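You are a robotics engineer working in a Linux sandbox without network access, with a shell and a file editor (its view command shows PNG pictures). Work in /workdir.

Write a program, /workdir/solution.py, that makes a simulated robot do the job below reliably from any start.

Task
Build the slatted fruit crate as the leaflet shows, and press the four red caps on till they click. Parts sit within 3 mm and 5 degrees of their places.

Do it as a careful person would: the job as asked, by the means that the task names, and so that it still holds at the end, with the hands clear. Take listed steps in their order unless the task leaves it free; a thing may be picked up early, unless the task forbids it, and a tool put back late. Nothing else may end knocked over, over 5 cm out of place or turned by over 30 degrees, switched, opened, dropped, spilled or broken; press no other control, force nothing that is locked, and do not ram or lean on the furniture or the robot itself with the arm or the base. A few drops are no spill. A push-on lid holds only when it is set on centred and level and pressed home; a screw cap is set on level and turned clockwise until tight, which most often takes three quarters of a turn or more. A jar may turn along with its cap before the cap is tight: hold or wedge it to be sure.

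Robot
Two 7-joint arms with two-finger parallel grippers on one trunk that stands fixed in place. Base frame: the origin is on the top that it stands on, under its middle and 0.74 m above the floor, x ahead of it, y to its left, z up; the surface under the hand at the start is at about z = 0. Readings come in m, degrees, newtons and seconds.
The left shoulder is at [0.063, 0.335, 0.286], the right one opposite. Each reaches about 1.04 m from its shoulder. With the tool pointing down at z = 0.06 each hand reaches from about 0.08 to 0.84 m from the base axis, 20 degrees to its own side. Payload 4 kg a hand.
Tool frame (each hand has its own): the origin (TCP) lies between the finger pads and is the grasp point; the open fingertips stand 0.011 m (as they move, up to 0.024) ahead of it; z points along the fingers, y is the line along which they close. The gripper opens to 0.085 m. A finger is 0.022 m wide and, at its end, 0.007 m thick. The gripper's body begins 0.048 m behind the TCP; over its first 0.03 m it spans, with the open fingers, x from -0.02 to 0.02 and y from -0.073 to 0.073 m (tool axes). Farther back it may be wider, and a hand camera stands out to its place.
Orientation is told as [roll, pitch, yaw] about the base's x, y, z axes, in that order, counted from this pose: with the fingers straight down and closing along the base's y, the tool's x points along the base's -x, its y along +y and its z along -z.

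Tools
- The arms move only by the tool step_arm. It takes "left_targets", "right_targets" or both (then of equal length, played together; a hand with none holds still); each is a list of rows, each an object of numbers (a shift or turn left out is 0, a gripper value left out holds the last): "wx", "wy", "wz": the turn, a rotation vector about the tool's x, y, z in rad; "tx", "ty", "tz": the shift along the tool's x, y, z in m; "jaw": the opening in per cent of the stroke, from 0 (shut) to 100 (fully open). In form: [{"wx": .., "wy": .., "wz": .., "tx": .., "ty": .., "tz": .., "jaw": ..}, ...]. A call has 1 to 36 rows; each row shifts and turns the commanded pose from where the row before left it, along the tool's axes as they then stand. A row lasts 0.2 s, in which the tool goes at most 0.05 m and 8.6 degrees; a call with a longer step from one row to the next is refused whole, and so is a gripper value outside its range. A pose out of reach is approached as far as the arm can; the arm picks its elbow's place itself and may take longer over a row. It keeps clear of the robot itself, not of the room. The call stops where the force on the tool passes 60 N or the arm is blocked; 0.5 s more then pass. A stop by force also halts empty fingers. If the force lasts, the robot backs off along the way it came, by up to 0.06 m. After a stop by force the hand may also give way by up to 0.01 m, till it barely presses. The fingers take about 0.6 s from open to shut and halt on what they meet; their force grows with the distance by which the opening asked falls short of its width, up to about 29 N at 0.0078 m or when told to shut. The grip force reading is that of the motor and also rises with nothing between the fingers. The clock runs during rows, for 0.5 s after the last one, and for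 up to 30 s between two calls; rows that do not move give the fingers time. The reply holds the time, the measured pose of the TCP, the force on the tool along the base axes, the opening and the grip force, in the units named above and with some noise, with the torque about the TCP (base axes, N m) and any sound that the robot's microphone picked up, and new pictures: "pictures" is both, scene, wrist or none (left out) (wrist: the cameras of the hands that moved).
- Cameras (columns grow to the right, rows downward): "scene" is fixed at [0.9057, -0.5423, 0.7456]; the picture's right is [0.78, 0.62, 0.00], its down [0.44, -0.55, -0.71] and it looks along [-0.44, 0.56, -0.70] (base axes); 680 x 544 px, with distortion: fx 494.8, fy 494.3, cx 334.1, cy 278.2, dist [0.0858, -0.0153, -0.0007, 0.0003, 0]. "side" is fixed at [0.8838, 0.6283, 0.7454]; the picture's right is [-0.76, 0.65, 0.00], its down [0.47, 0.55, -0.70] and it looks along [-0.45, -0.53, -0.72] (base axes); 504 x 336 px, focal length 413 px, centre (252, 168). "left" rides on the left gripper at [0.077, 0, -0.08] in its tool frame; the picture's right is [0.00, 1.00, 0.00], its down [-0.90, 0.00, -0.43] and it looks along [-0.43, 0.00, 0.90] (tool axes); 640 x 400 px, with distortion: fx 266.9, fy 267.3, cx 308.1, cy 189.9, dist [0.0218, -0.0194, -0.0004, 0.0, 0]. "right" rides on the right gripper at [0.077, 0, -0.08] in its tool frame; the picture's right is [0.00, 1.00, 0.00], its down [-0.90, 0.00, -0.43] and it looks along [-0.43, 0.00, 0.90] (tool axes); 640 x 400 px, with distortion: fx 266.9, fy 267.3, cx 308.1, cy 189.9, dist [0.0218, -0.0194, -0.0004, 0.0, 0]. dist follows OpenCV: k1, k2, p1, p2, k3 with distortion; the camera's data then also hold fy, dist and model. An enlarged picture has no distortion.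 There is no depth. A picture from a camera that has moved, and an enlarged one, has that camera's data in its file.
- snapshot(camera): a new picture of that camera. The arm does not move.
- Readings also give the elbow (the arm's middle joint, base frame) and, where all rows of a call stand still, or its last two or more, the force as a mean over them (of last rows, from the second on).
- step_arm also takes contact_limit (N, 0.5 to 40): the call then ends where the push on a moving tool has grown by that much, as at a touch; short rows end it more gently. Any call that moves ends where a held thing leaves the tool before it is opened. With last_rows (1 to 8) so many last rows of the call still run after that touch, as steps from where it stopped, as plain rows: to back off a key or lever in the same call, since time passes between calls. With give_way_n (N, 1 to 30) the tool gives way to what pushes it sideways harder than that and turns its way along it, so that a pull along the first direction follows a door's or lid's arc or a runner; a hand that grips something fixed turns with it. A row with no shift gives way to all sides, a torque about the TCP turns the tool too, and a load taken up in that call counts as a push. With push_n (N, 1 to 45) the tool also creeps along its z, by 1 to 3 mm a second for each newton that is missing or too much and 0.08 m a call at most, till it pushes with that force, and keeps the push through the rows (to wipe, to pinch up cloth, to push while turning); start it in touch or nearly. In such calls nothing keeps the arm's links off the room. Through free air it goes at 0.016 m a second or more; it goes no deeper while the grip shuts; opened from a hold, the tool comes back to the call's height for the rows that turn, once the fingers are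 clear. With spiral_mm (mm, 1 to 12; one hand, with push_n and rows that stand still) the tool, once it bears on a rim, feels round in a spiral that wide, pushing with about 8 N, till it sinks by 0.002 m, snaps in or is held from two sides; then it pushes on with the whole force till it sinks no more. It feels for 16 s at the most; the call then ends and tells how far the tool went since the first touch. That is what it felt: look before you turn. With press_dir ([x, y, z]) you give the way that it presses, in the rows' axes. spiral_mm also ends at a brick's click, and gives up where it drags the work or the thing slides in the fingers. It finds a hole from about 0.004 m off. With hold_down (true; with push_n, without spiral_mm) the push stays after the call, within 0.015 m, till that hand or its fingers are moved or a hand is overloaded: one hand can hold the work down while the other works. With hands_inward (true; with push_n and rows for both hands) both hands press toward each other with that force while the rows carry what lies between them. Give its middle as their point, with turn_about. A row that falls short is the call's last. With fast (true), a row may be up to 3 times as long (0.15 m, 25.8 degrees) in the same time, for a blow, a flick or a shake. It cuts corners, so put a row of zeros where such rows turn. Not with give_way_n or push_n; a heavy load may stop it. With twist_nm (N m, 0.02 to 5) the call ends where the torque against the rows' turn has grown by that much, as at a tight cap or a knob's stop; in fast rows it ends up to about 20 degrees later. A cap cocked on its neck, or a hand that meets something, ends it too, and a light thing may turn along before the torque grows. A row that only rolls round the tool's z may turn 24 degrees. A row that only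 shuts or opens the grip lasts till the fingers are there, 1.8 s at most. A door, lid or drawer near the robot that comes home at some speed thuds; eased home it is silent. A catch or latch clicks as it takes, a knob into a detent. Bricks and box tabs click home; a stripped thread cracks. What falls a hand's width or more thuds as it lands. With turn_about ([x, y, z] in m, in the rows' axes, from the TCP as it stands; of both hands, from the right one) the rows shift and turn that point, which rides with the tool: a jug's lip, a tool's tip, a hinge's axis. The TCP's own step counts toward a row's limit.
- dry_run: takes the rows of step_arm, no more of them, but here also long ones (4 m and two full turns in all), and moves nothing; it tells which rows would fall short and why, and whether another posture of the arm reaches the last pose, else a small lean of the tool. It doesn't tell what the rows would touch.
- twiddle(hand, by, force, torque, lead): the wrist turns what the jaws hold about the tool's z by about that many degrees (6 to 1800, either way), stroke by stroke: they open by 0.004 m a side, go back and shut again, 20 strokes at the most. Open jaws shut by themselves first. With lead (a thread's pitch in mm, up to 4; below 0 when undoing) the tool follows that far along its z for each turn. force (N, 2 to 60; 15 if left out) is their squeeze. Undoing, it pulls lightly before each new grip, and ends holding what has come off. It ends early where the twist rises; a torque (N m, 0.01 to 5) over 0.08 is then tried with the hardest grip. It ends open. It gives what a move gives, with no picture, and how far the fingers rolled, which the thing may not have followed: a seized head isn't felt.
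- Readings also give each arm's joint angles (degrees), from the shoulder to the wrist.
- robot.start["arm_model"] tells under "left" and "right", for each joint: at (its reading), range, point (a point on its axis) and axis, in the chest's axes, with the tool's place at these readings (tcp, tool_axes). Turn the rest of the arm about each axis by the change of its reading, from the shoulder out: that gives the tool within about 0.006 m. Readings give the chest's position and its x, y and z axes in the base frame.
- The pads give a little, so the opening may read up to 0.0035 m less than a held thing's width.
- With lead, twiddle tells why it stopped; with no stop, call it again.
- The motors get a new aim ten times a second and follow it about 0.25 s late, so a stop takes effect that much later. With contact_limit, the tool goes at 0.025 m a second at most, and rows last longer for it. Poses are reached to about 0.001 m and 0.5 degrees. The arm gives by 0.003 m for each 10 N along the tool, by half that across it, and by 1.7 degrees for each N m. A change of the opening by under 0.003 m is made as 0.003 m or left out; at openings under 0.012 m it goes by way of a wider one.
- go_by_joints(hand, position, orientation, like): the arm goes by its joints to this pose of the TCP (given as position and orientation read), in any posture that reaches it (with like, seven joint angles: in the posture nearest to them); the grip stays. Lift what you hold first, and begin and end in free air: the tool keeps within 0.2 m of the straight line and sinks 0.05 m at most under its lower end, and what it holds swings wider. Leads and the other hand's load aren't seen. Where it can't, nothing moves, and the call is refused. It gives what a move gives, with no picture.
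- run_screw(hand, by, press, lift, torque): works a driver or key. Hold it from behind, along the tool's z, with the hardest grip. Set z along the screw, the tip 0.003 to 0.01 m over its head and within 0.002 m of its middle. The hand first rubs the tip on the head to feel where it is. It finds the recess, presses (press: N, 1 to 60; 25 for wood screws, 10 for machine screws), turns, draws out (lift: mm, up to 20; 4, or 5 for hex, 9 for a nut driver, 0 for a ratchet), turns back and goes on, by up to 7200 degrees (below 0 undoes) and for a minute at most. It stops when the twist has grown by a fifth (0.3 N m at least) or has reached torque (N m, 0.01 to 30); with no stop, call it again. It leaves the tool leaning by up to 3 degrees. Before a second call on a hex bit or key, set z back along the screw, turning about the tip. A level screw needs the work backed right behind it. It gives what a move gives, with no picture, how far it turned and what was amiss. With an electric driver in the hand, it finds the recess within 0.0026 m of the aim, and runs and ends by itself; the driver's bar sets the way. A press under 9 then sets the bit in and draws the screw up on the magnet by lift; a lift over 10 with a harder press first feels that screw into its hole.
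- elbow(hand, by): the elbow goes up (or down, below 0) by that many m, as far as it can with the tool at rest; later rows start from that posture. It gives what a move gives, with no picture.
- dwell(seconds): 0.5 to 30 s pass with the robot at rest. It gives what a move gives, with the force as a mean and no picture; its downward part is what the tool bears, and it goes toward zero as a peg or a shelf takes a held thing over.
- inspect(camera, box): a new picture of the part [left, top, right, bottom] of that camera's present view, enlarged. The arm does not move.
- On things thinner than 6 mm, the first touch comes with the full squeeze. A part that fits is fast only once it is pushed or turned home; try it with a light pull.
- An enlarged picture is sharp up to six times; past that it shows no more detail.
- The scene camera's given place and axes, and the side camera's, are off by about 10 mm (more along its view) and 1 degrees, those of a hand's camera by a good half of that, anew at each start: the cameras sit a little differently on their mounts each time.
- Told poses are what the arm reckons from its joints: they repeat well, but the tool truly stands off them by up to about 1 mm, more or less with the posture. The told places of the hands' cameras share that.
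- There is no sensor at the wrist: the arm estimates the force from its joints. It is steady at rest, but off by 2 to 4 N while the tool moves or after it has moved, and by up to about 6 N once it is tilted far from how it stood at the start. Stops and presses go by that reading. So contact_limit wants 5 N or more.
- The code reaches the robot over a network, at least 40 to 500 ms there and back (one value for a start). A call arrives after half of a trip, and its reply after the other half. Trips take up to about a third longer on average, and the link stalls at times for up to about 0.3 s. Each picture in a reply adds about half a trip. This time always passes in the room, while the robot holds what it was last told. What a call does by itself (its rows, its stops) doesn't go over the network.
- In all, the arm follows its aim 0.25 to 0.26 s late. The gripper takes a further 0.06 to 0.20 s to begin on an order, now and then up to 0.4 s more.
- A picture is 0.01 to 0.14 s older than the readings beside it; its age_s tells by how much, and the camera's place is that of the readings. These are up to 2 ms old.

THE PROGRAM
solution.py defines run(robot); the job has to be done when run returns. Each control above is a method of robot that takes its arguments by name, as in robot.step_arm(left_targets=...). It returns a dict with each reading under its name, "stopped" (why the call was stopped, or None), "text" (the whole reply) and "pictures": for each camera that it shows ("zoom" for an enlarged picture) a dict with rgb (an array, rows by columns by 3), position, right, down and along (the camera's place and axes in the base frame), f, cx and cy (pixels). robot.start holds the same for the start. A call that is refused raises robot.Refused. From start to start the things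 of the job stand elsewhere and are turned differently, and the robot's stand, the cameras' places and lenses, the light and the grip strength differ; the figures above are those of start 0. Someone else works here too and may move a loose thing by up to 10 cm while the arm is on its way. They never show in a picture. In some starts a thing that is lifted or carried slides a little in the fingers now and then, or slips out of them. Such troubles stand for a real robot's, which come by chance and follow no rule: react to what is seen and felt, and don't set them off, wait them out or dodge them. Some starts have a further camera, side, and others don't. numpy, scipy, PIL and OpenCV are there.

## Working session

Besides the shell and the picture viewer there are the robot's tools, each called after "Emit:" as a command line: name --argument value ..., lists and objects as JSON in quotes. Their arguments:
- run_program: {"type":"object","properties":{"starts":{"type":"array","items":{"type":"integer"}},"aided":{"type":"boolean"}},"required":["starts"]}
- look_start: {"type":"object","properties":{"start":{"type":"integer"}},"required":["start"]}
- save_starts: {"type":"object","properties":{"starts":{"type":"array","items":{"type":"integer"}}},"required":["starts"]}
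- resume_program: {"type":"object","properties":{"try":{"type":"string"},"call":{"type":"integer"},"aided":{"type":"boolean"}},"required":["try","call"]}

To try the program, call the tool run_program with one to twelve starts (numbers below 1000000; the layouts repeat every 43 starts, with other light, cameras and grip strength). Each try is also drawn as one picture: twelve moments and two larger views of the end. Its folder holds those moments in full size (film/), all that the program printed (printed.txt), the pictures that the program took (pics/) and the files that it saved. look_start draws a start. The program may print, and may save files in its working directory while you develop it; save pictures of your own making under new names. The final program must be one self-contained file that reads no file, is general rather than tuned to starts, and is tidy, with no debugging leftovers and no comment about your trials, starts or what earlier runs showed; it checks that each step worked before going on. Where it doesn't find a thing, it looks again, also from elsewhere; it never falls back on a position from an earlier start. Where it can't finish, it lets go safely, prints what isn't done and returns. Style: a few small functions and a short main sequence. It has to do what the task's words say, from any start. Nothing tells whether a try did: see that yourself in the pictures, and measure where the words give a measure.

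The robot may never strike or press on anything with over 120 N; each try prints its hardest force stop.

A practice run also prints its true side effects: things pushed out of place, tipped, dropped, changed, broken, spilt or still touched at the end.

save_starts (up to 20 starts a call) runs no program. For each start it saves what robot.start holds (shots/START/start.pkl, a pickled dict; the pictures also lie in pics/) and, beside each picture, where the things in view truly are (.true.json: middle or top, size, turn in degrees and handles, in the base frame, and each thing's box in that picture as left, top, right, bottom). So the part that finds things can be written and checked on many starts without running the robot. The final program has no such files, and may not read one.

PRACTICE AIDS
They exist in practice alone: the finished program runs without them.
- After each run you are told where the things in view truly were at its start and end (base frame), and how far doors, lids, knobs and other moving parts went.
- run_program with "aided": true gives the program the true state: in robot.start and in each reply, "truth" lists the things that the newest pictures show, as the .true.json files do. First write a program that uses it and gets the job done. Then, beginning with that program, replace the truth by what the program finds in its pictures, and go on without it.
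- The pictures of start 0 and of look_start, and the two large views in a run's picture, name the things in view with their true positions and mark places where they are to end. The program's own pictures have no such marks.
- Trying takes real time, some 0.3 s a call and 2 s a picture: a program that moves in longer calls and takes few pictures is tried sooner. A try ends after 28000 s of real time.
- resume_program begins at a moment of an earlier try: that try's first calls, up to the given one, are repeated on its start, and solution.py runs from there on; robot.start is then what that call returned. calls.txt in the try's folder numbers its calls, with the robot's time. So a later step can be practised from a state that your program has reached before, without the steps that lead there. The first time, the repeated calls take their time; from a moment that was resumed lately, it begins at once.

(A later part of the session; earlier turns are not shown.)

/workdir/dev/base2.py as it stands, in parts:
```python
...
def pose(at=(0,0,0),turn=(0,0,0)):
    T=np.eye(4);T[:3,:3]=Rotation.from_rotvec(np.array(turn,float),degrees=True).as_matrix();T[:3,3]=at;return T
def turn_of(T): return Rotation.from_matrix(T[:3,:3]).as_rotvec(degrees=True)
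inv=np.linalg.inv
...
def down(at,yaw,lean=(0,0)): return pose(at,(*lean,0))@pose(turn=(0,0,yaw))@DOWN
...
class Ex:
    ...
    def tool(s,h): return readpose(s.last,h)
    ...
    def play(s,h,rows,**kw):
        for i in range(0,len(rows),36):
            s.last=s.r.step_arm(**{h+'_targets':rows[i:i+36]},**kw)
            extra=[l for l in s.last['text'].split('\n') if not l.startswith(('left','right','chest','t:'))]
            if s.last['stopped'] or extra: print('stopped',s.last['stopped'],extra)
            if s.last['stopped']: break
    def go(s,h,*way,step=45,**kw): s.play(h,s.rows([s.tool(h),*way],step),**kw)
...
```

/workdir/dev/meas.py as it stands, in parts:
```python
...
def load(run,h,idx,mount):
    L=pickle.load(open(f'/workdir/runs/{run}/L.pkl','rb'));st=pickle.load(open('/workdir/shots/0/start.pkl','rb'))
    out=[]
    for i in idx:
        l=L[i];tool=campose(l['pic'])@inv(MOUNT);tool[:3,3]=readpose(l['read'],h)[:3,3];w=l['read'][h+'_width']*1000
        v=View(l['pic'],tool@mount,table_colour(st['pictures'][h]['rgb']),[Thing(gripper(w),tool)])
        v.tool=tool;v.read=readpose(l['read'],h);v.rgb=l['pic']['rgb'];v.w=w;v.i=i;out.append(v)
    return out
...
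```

Emit:
run_program --starts '[0]' --aided true

```text
start 0: the program ran to its end; ended at 210 s after 166 calls; force stops 0; side effects: none; picture: runs/007_start0/film.png
truly, at the start (base frame, m): crate bottom frame middle [0.461, 0.019, 0.01], turned 100.0 degrees; floor slat middle [0.573, -0.356, 0.02], turned 90.0 degrees; corner post middle [0.631, 0.211, 0.021], turned -5.0 degrees; long side slat middle [0.46, -0.275, 0.028], turned 90.0 degrees; green end slat middle [0.46, 0.28, 0.028], turned 90.0 degrees; floor slat middle [0.573, -0.302, 0.02], turned 90.0 degrees; corner post middle [0.505, 0.288, 0.06], turned -84.0 degrees; long side slat middle [0.425, -0.275, 0.028], turned 90.0 degrees; green end slat middle [0.425, 0.28, 0.028], turned 90.0 degrees; floor slat middle [0.573, -0.248, 0.02], turned 90.0 degrees; corner post middle [0.599, 0.409, 0.052], turned -133.0 degrees; long side slat middle [0.39, -0.275, 0.028], turned 90.0 degrees; green end slat middle [0.39, 0.28, 0.028], turned 90.0 degrees; floor slat middle [0.573, -0.194, 0.02], turned 90.0 degrees; corner post middle [0.546, 0.391, 0.052], turned -179.0 degrees; long side slat middle [0.355, -0.275, 0.028], turned 90.0 degrees
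truly, at the end (base frame, m): crate bottom frame middle [0.461, 0.019, 0.01], turned 100.0 degrees; floor slat middle [0.573, -0.356, 0.02], turned 90.0 degrees; corner post middle [0.631, 0.211, 0.021], turned -5.0 degrees; long side slat middle [0.46, -0.275, 0.028], turned 90.0 degrees; green end slat middle [0.46, 0.28, 0.028], turned 90.0 degrees; floor slat middle [0.573, -0.302, 0.02], turned 90.0 degrees; corner post middle [0.505, 0.288, 0.06], turned -84.0 degrees; long side slat middle [0.425, -0.275, 0.028], turned 90.0 degrees; green end slat middle [0.425, 0.28, 0.028], turned 90.0 degrees; floor slat middle [0.573, -0.248, 0.02], turned 90.0 degrees; corner post middle [0.599, 0.409, 0.052], turned -133.0 degrees; long side slat middle [0.39, -0.275, 0.028], turned 90.0 degrees; green end slat middle [0.39, 0.28, 0.028], turned 90.0 degrees; floor slat middle [0.573, -0.194, 0.02], turned 90.0 degrees; corner post middle [0.546, 0.391, 0.052], turned -179.0 degrees; long side slat middle [0.355, -0.275, 0.028], turned 90.0 degrees
e': [0.214, 0.006, 0.04], 'yaw': 90.0, 'tilt': 0, 'foot_top_z': [0.008, 0.048]}], 'pictures': {}}
{'stopped': None, 'text': 'every row is in reach', 'every row is in reach': '', 'truth': [{'name': 'crate bottom frame', 'centre': [0.461, 0.019, 0.01], 'size': [0.264, 0.208, 0.02], 'yaw': 100.0, 'tilt': 0, 'foot_top_z': [0.0, 0.02]}, {'name': 'floor slat', 'centre': [0.573, -0.356, 0.02], 'size': [0.032, 0.15, 0.008], 'yaw': 90.0, 'tilt': 0, 'foot_top_z': [0.016, 0.024]}, {'name': 'corner post', 'centre': [0.631, 0.211, 0.021], 'size': [0.026, 0.026, 0.104], 'yaw': -5.0, 'tilt': 90, 'foot_top_z': [0.008, 0.034]}, {'name': 'long side slat', 'centre': [0.46, -0.275, 0.028], 'size': [0.214, 0.006, 0.04], 'yaw': 90.0, 'tilt': 0, 'foot_top_z':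 [0.008, 0.048]}, {'name': 'green end slat', 'centre': [0.46, 0.28, 0.028], 'size': [0.158, 0.006, 0.04], 'yaw': 90.0, 'tilt': 0, 'foot_top_z': [0.008, 0.048]}, {'name': 'floor slat', 'centre': [0.573, -0.302, 0.02], 'size': [0.032, 0.15, 0.008], 'yaw': 90.0, 'tilt': 0, 'foot_top_z': [0.016, 0.024]}, {'name': 'corner post', 'centre': [0.505, 0.288, 0.06], 'size': [0.026, 0.026, 0.104], 'yaw': -84.0, 'tilt': 0, 'foot_top_z': [0.008, 0.112]}, {'name': 'long side slat', 'centre': [0.425, -0.275, 0.028], 'size': [0.214, 0.006, 0.04], 'yaw': 90.0, 'tilt': 0, 'foot_top_z': [0.008, 0.048]}, {'name': 'green end slat', 'centre': [0.425, 0.28, 0.028], 'size': [0.158, 0.006, 0.04], 'yaw': 90.0, 'tilt': 0, 'foot_top_z': [0.008, 0.048]}, {'name': 'floor slat', 'centre': [0.573, -0.248, 0.02], 'size': [0.032, 0.15, 0.008], 'yaw': 90.0, 'tilt': 0, 'foot_top_z': [0.016, 0.024]}, {'name': 'corner post', 'centre': [0.599, 0.409, 0.052], 'size': [0.026, 0.026, 0.104], 'yaw': -133.0, 'tilt': 0, 'foot_top_z': [0.0, 0.104]}, {'name': 'long side slat', 'centre': [0.39, -0.275, 0.028], 'size': [0.214, 0.006, 0.04], 'yaw': 90.0, 'tilt': 0, 'foot_top_z': [0.008, 0.048]}, {'name': 'green end slat', 'centre': [0.39, 0.28, 0.028], 'size': [0.158, 0.006, 0.04], 'yaw': 90.0, 'tilt': 0, 'foot_top_z': [0.008, 0.048]}, {'name': 'floor slat', 'centre': [0.573, -0.194, 0.02], 'size': [0.032, 0.15, 0.008], 'yaw': 90.0, 'tilt': 0, 'foot_top_z': [0.016, 0.024]}, {'name': 'corner post', 'centre': [0.546, 0.391, 0.052], 'size': [0.026, 0.026, 0.104], 'yaw': -179.0, 'tilt': 0, 'foot_top_z': [0.0, 0.104]}, {'name': 'long side slat', 'centre': [0.355, -0.275, 0.028], 'size': [0.214, 0.006, 0.04], 'yaw': 90.0, 'tilt': 0, 'foot_top_z': [0.008, 0.048]}], 'pictures': {}}
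```

```bash
cd /workdir; R=$(ls -d runs/* | tail -1); echo $R; head -11 $R/printed.txt; python3 -c "
import pickle,numpy as np
np.set_printoptions(precision=2,suppress=True,linewidth=200)
E=pickle.load(open('$R/E.pkl','rb'))
for k in('z4yawtog','down1','down3'): print(k);print(E[k].T[[0,1,2,3,4,5,8]])"
```

```text
runs/007_start0
z4 [0.33 0.31 0.36 0.   0.03 0.   0.71 0.61 0.75 0.08 0.12 0.07]
z4rot [0.38 0.24 0.25 0.12 0.1  0.17 0.62 0.72 0.64 0.12 0.1  0.07]
z4yaw [0.26 0.27 0.25 0.1  0.13 0.1  0.98 0.83 0.8  0.15 0.17 0.06]
z4yawtog [0.27 0.31 0.28 0.1  0.12 0.12 0.72 0.88 0.71 0.14 0.1  0.07]
z12yaw [0.22 0.31 0.25 0.14 0.16 0.1  0.6  0.76 0.7  0.14 0.14 0.07]
z30 [0.33 0.22 0.26 0.09 0.13 0.12 0.61 0.53 0.76 0.11 0.09 0.08]
slow [0.24 0.32 0.23 0.13 0.09 0.11 0.77 0.61 0.7  0.1  0.11 0.06]
slowcl [0.25 0.26 0.4  0.11 0.13 0.12 0.68 0.78 0.7  0.14 0.12 0.08]
down1 [0.17 0.33 0.34 0.   0.   0.   0.73 0.6  0.62 0.12 0.11 0.08]
down3 [0.2  0.24 0.33 0.   0.04 0.   0.48 0.68 0.75 0.12 0.12 0.08]
t: 209.7
z4yawtog
[[-0.72  0.14 -0.01  0.24  0.17  0.18  0.27  0.14 -0.42  0.27 -0.26 -0.06 -0.01 -0.15 -0.34 -0.11]
 [ 0.36  0.1   0.62 -0.02  0.25  0.26  0.28  0.8  -0.16  0.75  0.09  0.42 -0.19  0.17  0.39  0.84]
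 [-0.27 -0.18 -0.07 -0.1   0.29 -0.49 -0.11  0.6  -0.32  0.07 -0.15  0.24  0.05  0.26  0.38  0.3 ]
 [ 0.31  0.17  0.33  0.27  0.25  0.32  0.17  0.21  0.17  0.38  0.08  0.04  0.19  0.08  0.17  0.39]
 [ 0.21  0.19  0.27  0.41  0.12  0.29  0.29  0.24 -0.11  0.03  0.18  0.06  0.29  0.12  0.09  0.11]
 [-0.21 -0.14 -0.33 -0.16 -0.02 -0.17 -0.32 -0.27 -0.02 -0.12  0.02 -0.23 -0.28  0.07 -0.23 -0.05]
 [ 1.3  -1.7  -0.2  -0.9  -1.   -1.4  -0.7  -0.6  -1.2  -0.5  -1.5  -0.9  -1.6  -1.6  -0.6  -1.  ]]
down1
[[-0.14 -0.31 -0.03 -0.    0.15 -0.1   0.13  0.06 -0.03 -0.04  0.11  0.09 -0.28 -0.2   0.03 -0.08 -0.13 -0.13  0.22  0.39]
 [ 0.19  1.1   0.54  0.48  0.25  0.25  0.09  1.03  0.97  1.16  1.28  0.95  0.6   0.81  0.66  0.62  0.51  0.51  0.53  0.45]
 [ 0.02  0.07 -0.57 -0.47 -0.18 -0.27 -0.19  0.27 -0.73 -1.02 -0.52 -0.63 -0.54 -0.23 -0.24 -0.14 -0.14 -1.04 -0.65 -0.55]
 [-0.   -0.   -0.   -0.   -0.   -0.   -0.   -0.   -0.   -0.   -0.   -0.   -0.   -0.   -0.   -0.   -0.   -0.   -0.   -0.  ]
 [-0.   -0.   -0.   -0.   -0.   -0.   -0.   -0.   -0.   -0.   -0.   -0.   -0.   -0.   -0.   -0.   -0.   -0.   -0.   -0.  ]
 [ 0.    0.    0.    0.    0.    0.    0.    0.    0.    0.    0.    0.    0.    0.    0.    0.    0.    0.    0.    0.  ]
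 [-0.6   0.8  -0.1  -0.1  -0.8  -1.9  -0.7  -0.3  -0.2  -0.1  -0.4   0.6   0.    0.   -0.2  -1.   -0.7  -0.6   0.5   0.7 ]]
down3
[[ 0.04 -0.45 -0.12 -0.3  -0.02  0.17 -0.12  0.28  0.16 -0.09  0.26  0.09 -0.09  0.14]
 [-0.09  0.56  0.06 -0.06  0.21 -0.1  -0.41  0.03  0.34  0.31  0.3  -0.01 -0.14 -0.14]
 [ 0.2   0.45  0.72  0.93  0.34  0.02  0.12  0.04  0.06  0.07  0.67  0.16  0.47 -0.34]
 [-0.   -0.   -0.   -0.   -0.   -0.   -0.   -0.   -0.   -0.   -0.   -0.   -0.   -0.  ]
 [-0.   -0.   -0.1  -0.1  -0.   -0.   -0.   -0.   -0.   -0.   -0.   -0.   -0.1  -0.  ]
 [ 0.    0.   -0.01 -0.01  0.    0.    0.    0.    0.    0.    0.    0.   -0.01  0.  ]
 [ 0.1   0.5  -1.2   0.8  -0.4   1.3  -0.9   1.    1.3  -0.4   0.9   0.4   0.    0.2 ]]
```

```bash
cd /workdir; grep -o "'text': '[^']*'" runs/007_start0/printed.txt | cut -c1-700; cat dev/base2.py > solution.py; cat >> solution.py <<'E'
def run(robot):
    b=Ex(robot);h='right';rng=np.random.default_rng(0);out={}
    def row(d): 
        d=np.r_[d,0,0,0][:6];return dict(zip(('tx','ty','tz','wx','wy','wz'),map(float,[*d[:3]/1000,*np.radians(d[3:])])))
    b.go(h,down((480,-20,250),0));b.go(h,down((480,-20,170),30))
    def test(name,P,**kw):
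        T0=b.tool(h);C=T0;E=[]
        for p in P:
            p=np.r_[p,0,0,0][:6];N=pose(T0[:3,3]+p[:3],p[3:])@pose(-T0[:3,3])@T0;d=inv(C)@N;C=N
            b.play(h,[row(np.r_[d[:3,3],turn_of(d)])],**kw)
            E.append(np.r_[p,b.tool(h)[:3,3],b.last[h+'_orientation'],b.last[h+'_joint angles'],b.last[h+'_ft_force']])
        out[name]=np.array(E)
    test('x',[(.2*i,0,0) for i in range(30)])
    test('z',[(0,0,-.3*i) for i in range(30)])
    test('z1',[(0,0,-1.*i) for i in range(30)])
    test('rep',[(0,0,5.*(i%2)) for i in range(30)])
    test('r',rng.normal(size=(120,3))*2)
    test('rot',rng.normal(size=(80,6))*[0,0,0,1,1,1])
    pickle.dump(out,open('E.pkl','wb'))
E
```

```text
'text': 'right hand would fall short: row 4 (row 4: joint 7 at its end (1 is at the shoulder); short by 0.499 m and 0.0 degrees; no clear posture reaches the last pose from here)'
'text': 'every row is in reach'
```

Emit:
run_program --starts '[0]' --aided true

```text
start 0: the program ran to its end; ended at 274 s after 322 calls; force stops 0; side effects: none; picture: runs/008_start0/film.png
truly, at the start (base frame, m): crate bottom frame middle [0.461, 0.019, 0.01], turned 100.0 degrees; floor slat middle [0.573, -0.356, 0.02], turned 90.0 degrees; corner post middle [0.631, 0.211, 0.021], turned -5.0 degrees; long side slat middle [0.46, -0.275, 0.028], turned 90.0 degrees; green end slat middle [0.46, 0.28, 0.028], turned 90.0 degrees; floor slat middle [0.573, -0.302, 0.02], turned 90.0 degrees; corner post middle [0.505, 0.288, 0.06], turned -84.0 degrees; long side slat middle [0.425, -0.275, 0.028], turned 90.0 degrees; green end slat middle [0.425, 0.28, 0.028], turned 90.0 degrees; floor slat middle [0.573, -0.248, 0.02], turned 90.0 degrees; corner post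 middle [0.599, 0.409, 0.052], turned -133.0 degrees; long side slat middle [0.39, -0.275, 0.028], turned 90.0 degrees; green end slat middle [0.39, 0.28, 0.028], turned 90.0 degrees; floor slat middle [0.573, -0.194, 0.02], turned 90.0 degrees; corner post middle [0.546, 0.391, 0.052], turned -179.0 degrees; long side slat middle [0.355, -0.275, 0.028], turned 90.0 degrees
truly, at the end (base frame, m): crate bottom frame middle [0.461, 0.019, 0.01], turned 100.0 degrees; floor slat middle [0.573, -0.356, 0.02], turned 90.0 degrees; corner post middle [0.631, 0.211, 0.021], turned -5.0 degrees; long side slat middle [0.46, -0.275, 0.028], turned 90.0 degrees; green end slat middle [0.46, 0.28, 0.028], turned 90.0 degrees; floor slat middle [0.573, -0.302, 0.02], turned 90.0 degrees; corner post middle [0.505, 0.288, 0.06], turned -84.0 degrees; long side slat middle [0.425, -0.275, 0.028], turned 90.0 degrees; green end slat middle [0.425, 0.28, 0.028], turned 90.0 degrees; floor slat middle [0.573, -0.248, 0.02], turned 90.0 degrees; corner post middle [0.599, 0.409, 0.052], turned -133.0 degrees; long side slat middle [0.39, -0.275, 0.028], turned 90.0 degrees; green end slat middle [0.39, 0.28, 0.028], turned 90.0 degrees; floor slat middle [0.573, -0.194, 0.02], turned 90.0 degrees; corner post middle [0.546, 0.391, 0.052], turned -179.0 degrees; long side slat middle [0.355, -0.275, 0.028], turned 90.0 degrees
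```

```bash
cd /workdir; R=$(ls -d runs/* | tail -1); echo $R; python3 -c "
import pickle,numpy as np
np.set_printoptions(precision=2,suppress=True,linewidth=250)
E=pickle.load(open('$R/E.pkl','rb'))
for k in('x','z','z1','rep'):
    e=E[k];d=e[:,6:9]-e[0,6:9]
    if k in('z1','rep'): d=d-e[:,:3]
    print(k);print((d.T*10).round().astype(int))
e=E['r'];P=e[:,6:9]-e[:,6:9].mean(0);err=P-e[:,:3];err-=err.mean(0);print(np.cov(err.T),abs(err).max(0))
g=np.arange(-1.6,1.6,.04);K=np.stack(np.meshgrid(g,g,g[g>-.01]),-1).reshape(-1,3);K=K[np.linalg.norm(K,axis=1)>.4]
S=np.array([abs(np.exp(2j*np.pi*(k@P.T)).mean(1)) for k in np.array_split(K,50)],dtype=object);S=np.concatenate(S)
for i in np.argsort(-S)[:5]: print(K[i],S[i])
d=np.diff(e[:,:3],axis=0);u=d/np.linalg.norm(d,axis=1)[:,None];print(np.linalg.lstsq(u,err[1:],rcond=None)[0]);print(np.corrcoef(err.T,e[:,-3:].T)[:3,3:]);print(np.corrcoef(err[1:].T,err[:-1].T)[:3,3:])
e=E['rot'];print([abs(np.exp(2j*np.pi*e[:,9+i]/.5).mean()) for i in range(3)],(e[:,9:12]-e[:,3:6]).std(0),e[:,6:9].std(0))
"
```

```text
runs/008_start0
x
[[ 0  0  0 16 14 14 14 14 21 20 20 30 30 29 37 36 36 36 45 47 47 47 47 47 47 65 64 64 64 64]
 [ 0  0  0 -1 -1 -1 -1 -1  6  6  6 -3 -2 -2  3  4  4  4 -6  2  2  2  2  2  2  0  1  1  1  1]
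 [ 0 -1 -1 -1 -1  0 -1 -1 -2 -2 -1 -1 -1 -1 -4 -3 -3 -3 -1 -3 -3 -3 -3 -3 -3 -3 -2 -2 -2 -2]]
z
[[  0   0   0   0   0   0   2   2   2   1   1   1   1  -1  -1  -1  -1  -1  -1   2   1   1   1  -1  -1  -1  -1  -1  -1  -1]
 [  0   0   0   0   0   0   0   1   1  -1   0   0   0   0   1   1  -2  -2  -1   1   0   1   1  -1  -2  -1   0   0   0   0]
 [  0   0 -13 -12 -12 -12 -23 -22 -22 -33 -33 -32 -33 -43 -42 -42 -54 -53 -53 -61 -63 -63 -63 -74 -73 -73 -84 -84 -84 -84]]
z1
[[  0   4   4   4   4   4   3   3   3   4   3   4   5   5   4   5   5   7   5   8   4   4   6   5   5   9   5   7   6   4]
 [  0   2   2   3   0   2   1   1   1  -1   0   0   1   0  -1  -1  -1   3  -1  -1  -1  -2  -3  -2  -2  -2  -1  -3  -1  -2]
 [  0  -2  -5  -4  -8  -7 -11  -8   3  -1  -5  -4  -7  -8  -9  -9   0  -3  -6  -6  -8  -7 -11  -9   0  -2  -4  -5  -6  -7]]
rep
[[ 0  5  5  1  5  3  5 -1  5  0  6  1  7  3  6  0  8  2  7  1  7  1  5  3  6  1  8  3  5  2]
 [ 0  7  7  3  5  3  4  2  5  3  4  3  2  0  5  1  4 -2  5 -1  4  1  5  1  4 -1  4  1  4  4]
 [ 0  0  3 -1  6  2  0  2 -4  3  1  3 -2  0 -2  3 -1  5  1 -3  1 -2 -3  0 -4 -1 -2  1  0  2]]
[[ 0.09 -0.01  0.01]
 [-0.01  0.09  0.01]
 [ 0.01  0.01  0.1 ]] [0.82 0.92 0.86]
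[ 0.6  -0.68  1.36] 0.33715620673317426
[ 0.6  -0.68  1.4 ] 0.33588421714707833
[ 0.68 -0.6   0.2 ] 0.3297420636302261
[ 0.64 -0.6   0.2 ] 0.32803271017318525
[ 0.6  -0.64  1.4 ] 0.32517741882879125
[[-0.03  0.01  0.04]
 [-0.01  0.05 -0.01]
 [-0.03 -0.15 -0.04]]
[[-0.16 -0.04  0.04]
 [ 0.14 -0.16  0.21]
 [-0.02 -0.06  0.03]]
[[-0.1  -0.1  -0.08]
 [ 0.02  0.07  0.2 ]
 [-0.02 -0.16 -0.07]]
[np.float64(0.06786030682931424), np.float64(0.21978827832498393), np.float64(0.18751225662228832)] [1.7  2.02 0.12] [0.3  0.36 0.33]
```

```bash
cd /workdir && ls && ls src dev runs && cat src/10_geometry.py src/20_shapes.py src/25_models.py
```

```text
dev
mont.py
pics
runs
shots
showL.py
solution.py
src
start0
tools_list.py
v
dev:
M.pkl
base0.py
base1.py
base2.py
m1.py
m2.py
meas.py

runs:
003_start1
004_start0
005_start0
006_start0
007_start0
008_start0

src:
10_geometry.py
20_shapes.py
25_models.py
30_vision.py
"""Builds the slatted fruit crate. Lengths are in mm, angles in degrees, poses are 4 x 4 matrices.

Every part is a model made of boxes and discs. The models are found and measured in the pictures of
the hand cameras; a part in the hand is lined up with its seat in one and the same view.
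"""
from itertools import combinations, product

import cv2
import numpy as np
from numpy.linalg import inv, norm
from scipy import ndimage
from scipy.spatial.transform import Rotation


# ---------------------------------------------------------------- poses

def pose(at=(0, 0, 0), turn=(0, 0, 0)):
    result = np.eye(4)
    result[:3, :3] = Rotation.from_rotvec(np.array(turn, float), degrees=True).as_matrix()
    result[:3, 3] = at
    return result


def turned(x=0, y=0, z=0):
    return pose(turn=(x, y, z))


def raised(place, by):
    return pose((0, 0, by)) @ place


def twist(place):
    """The shift and the rotation vector of a pose."""
    return np.r_[place[:3, 3], Rotation.from_matrix(place[:3, :3]).as_rotvec(degrees=True)]


def apply(place, points):
    return np.asarray(points) @ place[:3, :3].T + place[:3, 3]


def unit(vectors):
    return vectors / np.maximum(norm(vectors, axis=-1, keepdims=True), 1e-9)


def dot(a, b):
    return (a * b).sum(-1)


def grid(*axes):
    return np.stack(np.meshgrid(*axes, indexing="ij"), -1).reshape(-1, len(axes))


def hanging(at, yaw=0, lean=(0, 0)):
    """A tool pose with the fingers down, the camera toward yaw, and then leant about base x and y."""
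    return pose(at, (*lean, 0)) @ turned(z=yaw) @ turned(x=180)


# ---------------------------------------------------------------- models

def box(x, y, z):
    """A box from its three spans; a single number is a span about zero."""
    return np.array([s if isinstance(s, tuple) else (-s / 2, s / 2) for s in (x, y, z)], float).T


def mirrored(axes, *boxes):
    signs = product(*[(1, -1) if axis in axes else (1,) for axis in "xyz"])
    return list(np.unique([np.sort(b * s, axis=0) + 0.0 for s in signs for b in boxes], axis=0))


def socket(x, y, outer, inner, z):
    o, i = outer / 2, inner / 2
    return [b + (x, y, 0) for b in mirrored("xy", box((i, o), outer, z), box(inner, (i, o), z))]


def gap(boxes, points):
    """How far each point is from the nearest of the boxes; below zero within one."""
    least = np.full(points.shape[:-1], np.inf)
    for low, high in boxes:
        least = np.minimum(least, np.maximum(low - points, points - high).max(-1))
    return least


def box_edges(boxes, step):
    """Points on the outer edges of a union of boxes, each with the normals of its two faces."""
    edges = []
    for b, (i, j), (si, sj) in product(boxes, combinations(range(3), 2), product((0, 1), repeat=2)):
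        k = 3 - i - j
        count = max(2, round((b[1, k] - b[0, k]) / step))
        points = np.zeros((count, 3))
        points[:, i], points[:, j] = b[si, i], b[sj, j]
        points[:, k] = np.linspace(*b[:, k], 2 * count + 1)[1::2]
        m, n = np.eye(3)[i] * (2 * si - 1), np.eye(3)[j] * (2 * sj - 1)
        outer = np.all([gap(boxes, points + 0.1 * d) > 0 for d in (m + n, m - n, n - m)], 0)
        edges += [(p, m, n) for p in points[outer]]
    return edges


def disc_edges(radius, low, high):
    edges, up = [], np.array([0, 0, 1.0])
    for angle in range(0, 360, 8):
        before, out, after = (turned(z=angle + d)[:3, 0] for d in (-4, 0, 4))
        edges += [(out * radius + up * high, out, up), (out * radius + up * low, out, -up)]
        edges += [(out * radius + up * z, before, after) for z in np.arange(low + 2, high - 2, 2)]
    return edges


class Shape:
    def __init__(self, name, colour, boxes=(), disc=None, step=3, bevel=0.5, alike=((0, 0, 0),)):
        self.name, self.colour, self.bevel = name, colour, bevel
        self.alike = [turned(*t) for t in alike]
        edges = box_edges(boxes, step)
        if disc:
            edges += disc_edges(*disc)
            boxes = [*boxes, *(box(*2 * disc[0] * turned(z=a)[:2, 0], disc[1:]) for a in (15, 35, 55, 75))]
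        self.boxes, self.edges = np.array(boxes), np.array(edges)
        self.points = self.edges[:, 0]
        self.bounds = np.array([self.points.min(0), self.points.max(0)])
        self.corners = grid(*self.bounds.T)


class Thing:
    def __init__(self, shape, place):
        self.shape, self.pose = shape, place

    @property
    def at(self):
        return self.pose[:3, 3]

    @property
    def corners(self):
        return apply(self.pose, self.shape.corners)

    def gap(self, points):
        return gap(self.shape.boxes, apply(inv(self.pose), points))

    def hides(self, eye, points):
        """Which of the points this thing covers when they are seen from the eye."""
        eye, points = apply(inv(self.pose), eye), apply(inv(self.pose), points)
        pace = 1 / (points - eye + 1e-9)

        def crosses(boxes, pace):
            a, b = ((boxes[:, k, :, None] - eye[:, None]) * pace.T for k in (0, 1))
            enter, leave = np.minimum(a, b).max(1), np.maximum(a, b).min(1)
            return ((enter < leave) & (enter < 1) & (enter > 0)).any(0)

        hidden = crosses(self.shape.bounds[None], pace)
        if hidden.any():
            hidden[hidden] = crosses(self.shape.boxes, pace[hidden])
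        return hidden


def side_slat(name, colour, length):
    ends = box((length / 2 - 22, length / 2), 6, 40)
    return Shape(name, colour, mirrored("x", box(length - 60, 6, 30), ends), alike=HALF_TURNS)


def tray(name, width, slat_length, fittings):
    jaws = [box(6, 12, (8, 20)) + (x + side, slat_length / 2 - 9, 0) for x in RACK for side in (-7, 7)]
    board = Shape(name, "blue", [box(320, width, (0, 8))], step=6)
    return board, Shape(name + " fittings", "brown", mirrored("y", *jaws, *fittings), step=4)


HALF_TURNS = [(0, 0, 0), (180, 0, 0), (0, 180, 0), (0, 0, 180)]
RACK = (-140, -105, -70, -35)
FRAME = Shape("frame", "brown", step=4, alike=HALF_TURNS[::3], boxes=mirrored(
    "xy", *socket(115, 87, 34, 16.6, (0, 20)), box((106, 124), (78, 96), (0, 4)), box((102, 128), 140, (0, 20)),
    box(196, (75.7, 100), (0, 20)), box(196, (62, 76), (0, 12)),
    *(box(x, (62, 76), (12, 20)) for x in (16.6, (41.7, 58.3), (91.7, 98)))))
FLOOR_SLAT = Shape("floor slat", "pale", [box(150, 32, 8)], alike=HALF_TURNS)
LONG_SLAT = side_slat("long slat", "pale", 214)
END_SLAT = side_slat("green slat", "green", 158)
POST = Shape("post", "brown", disc=(5, 42, 52), step=2.5, alike=[(0, 0, a) for a in range(0, 360, 90)], boxes=mirrored(
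    "xy", box((3.7, 13), (3.7, 13), (-38, 42)), box(14.4, 14.4, (-38, 42)), box(15.6, 15.6, (-52, -38))))
CAP = Shape("cap", "red", disc=(18, -7, 7), bevel=1.5, alike=[(0, 0, a) for a in range(0, 360, 15)])
WOOD_TRAY = tray("wood tray", 228, 214, [box(8, 206, (8, 16)) + (x, 0, 0) for x in (25.5, 130.5)])
POST_TRAY = tray("post tray", 200, 158, [b for y in (26, 78) for b in socket(40, y, 34, 17, (8, 24))])
```

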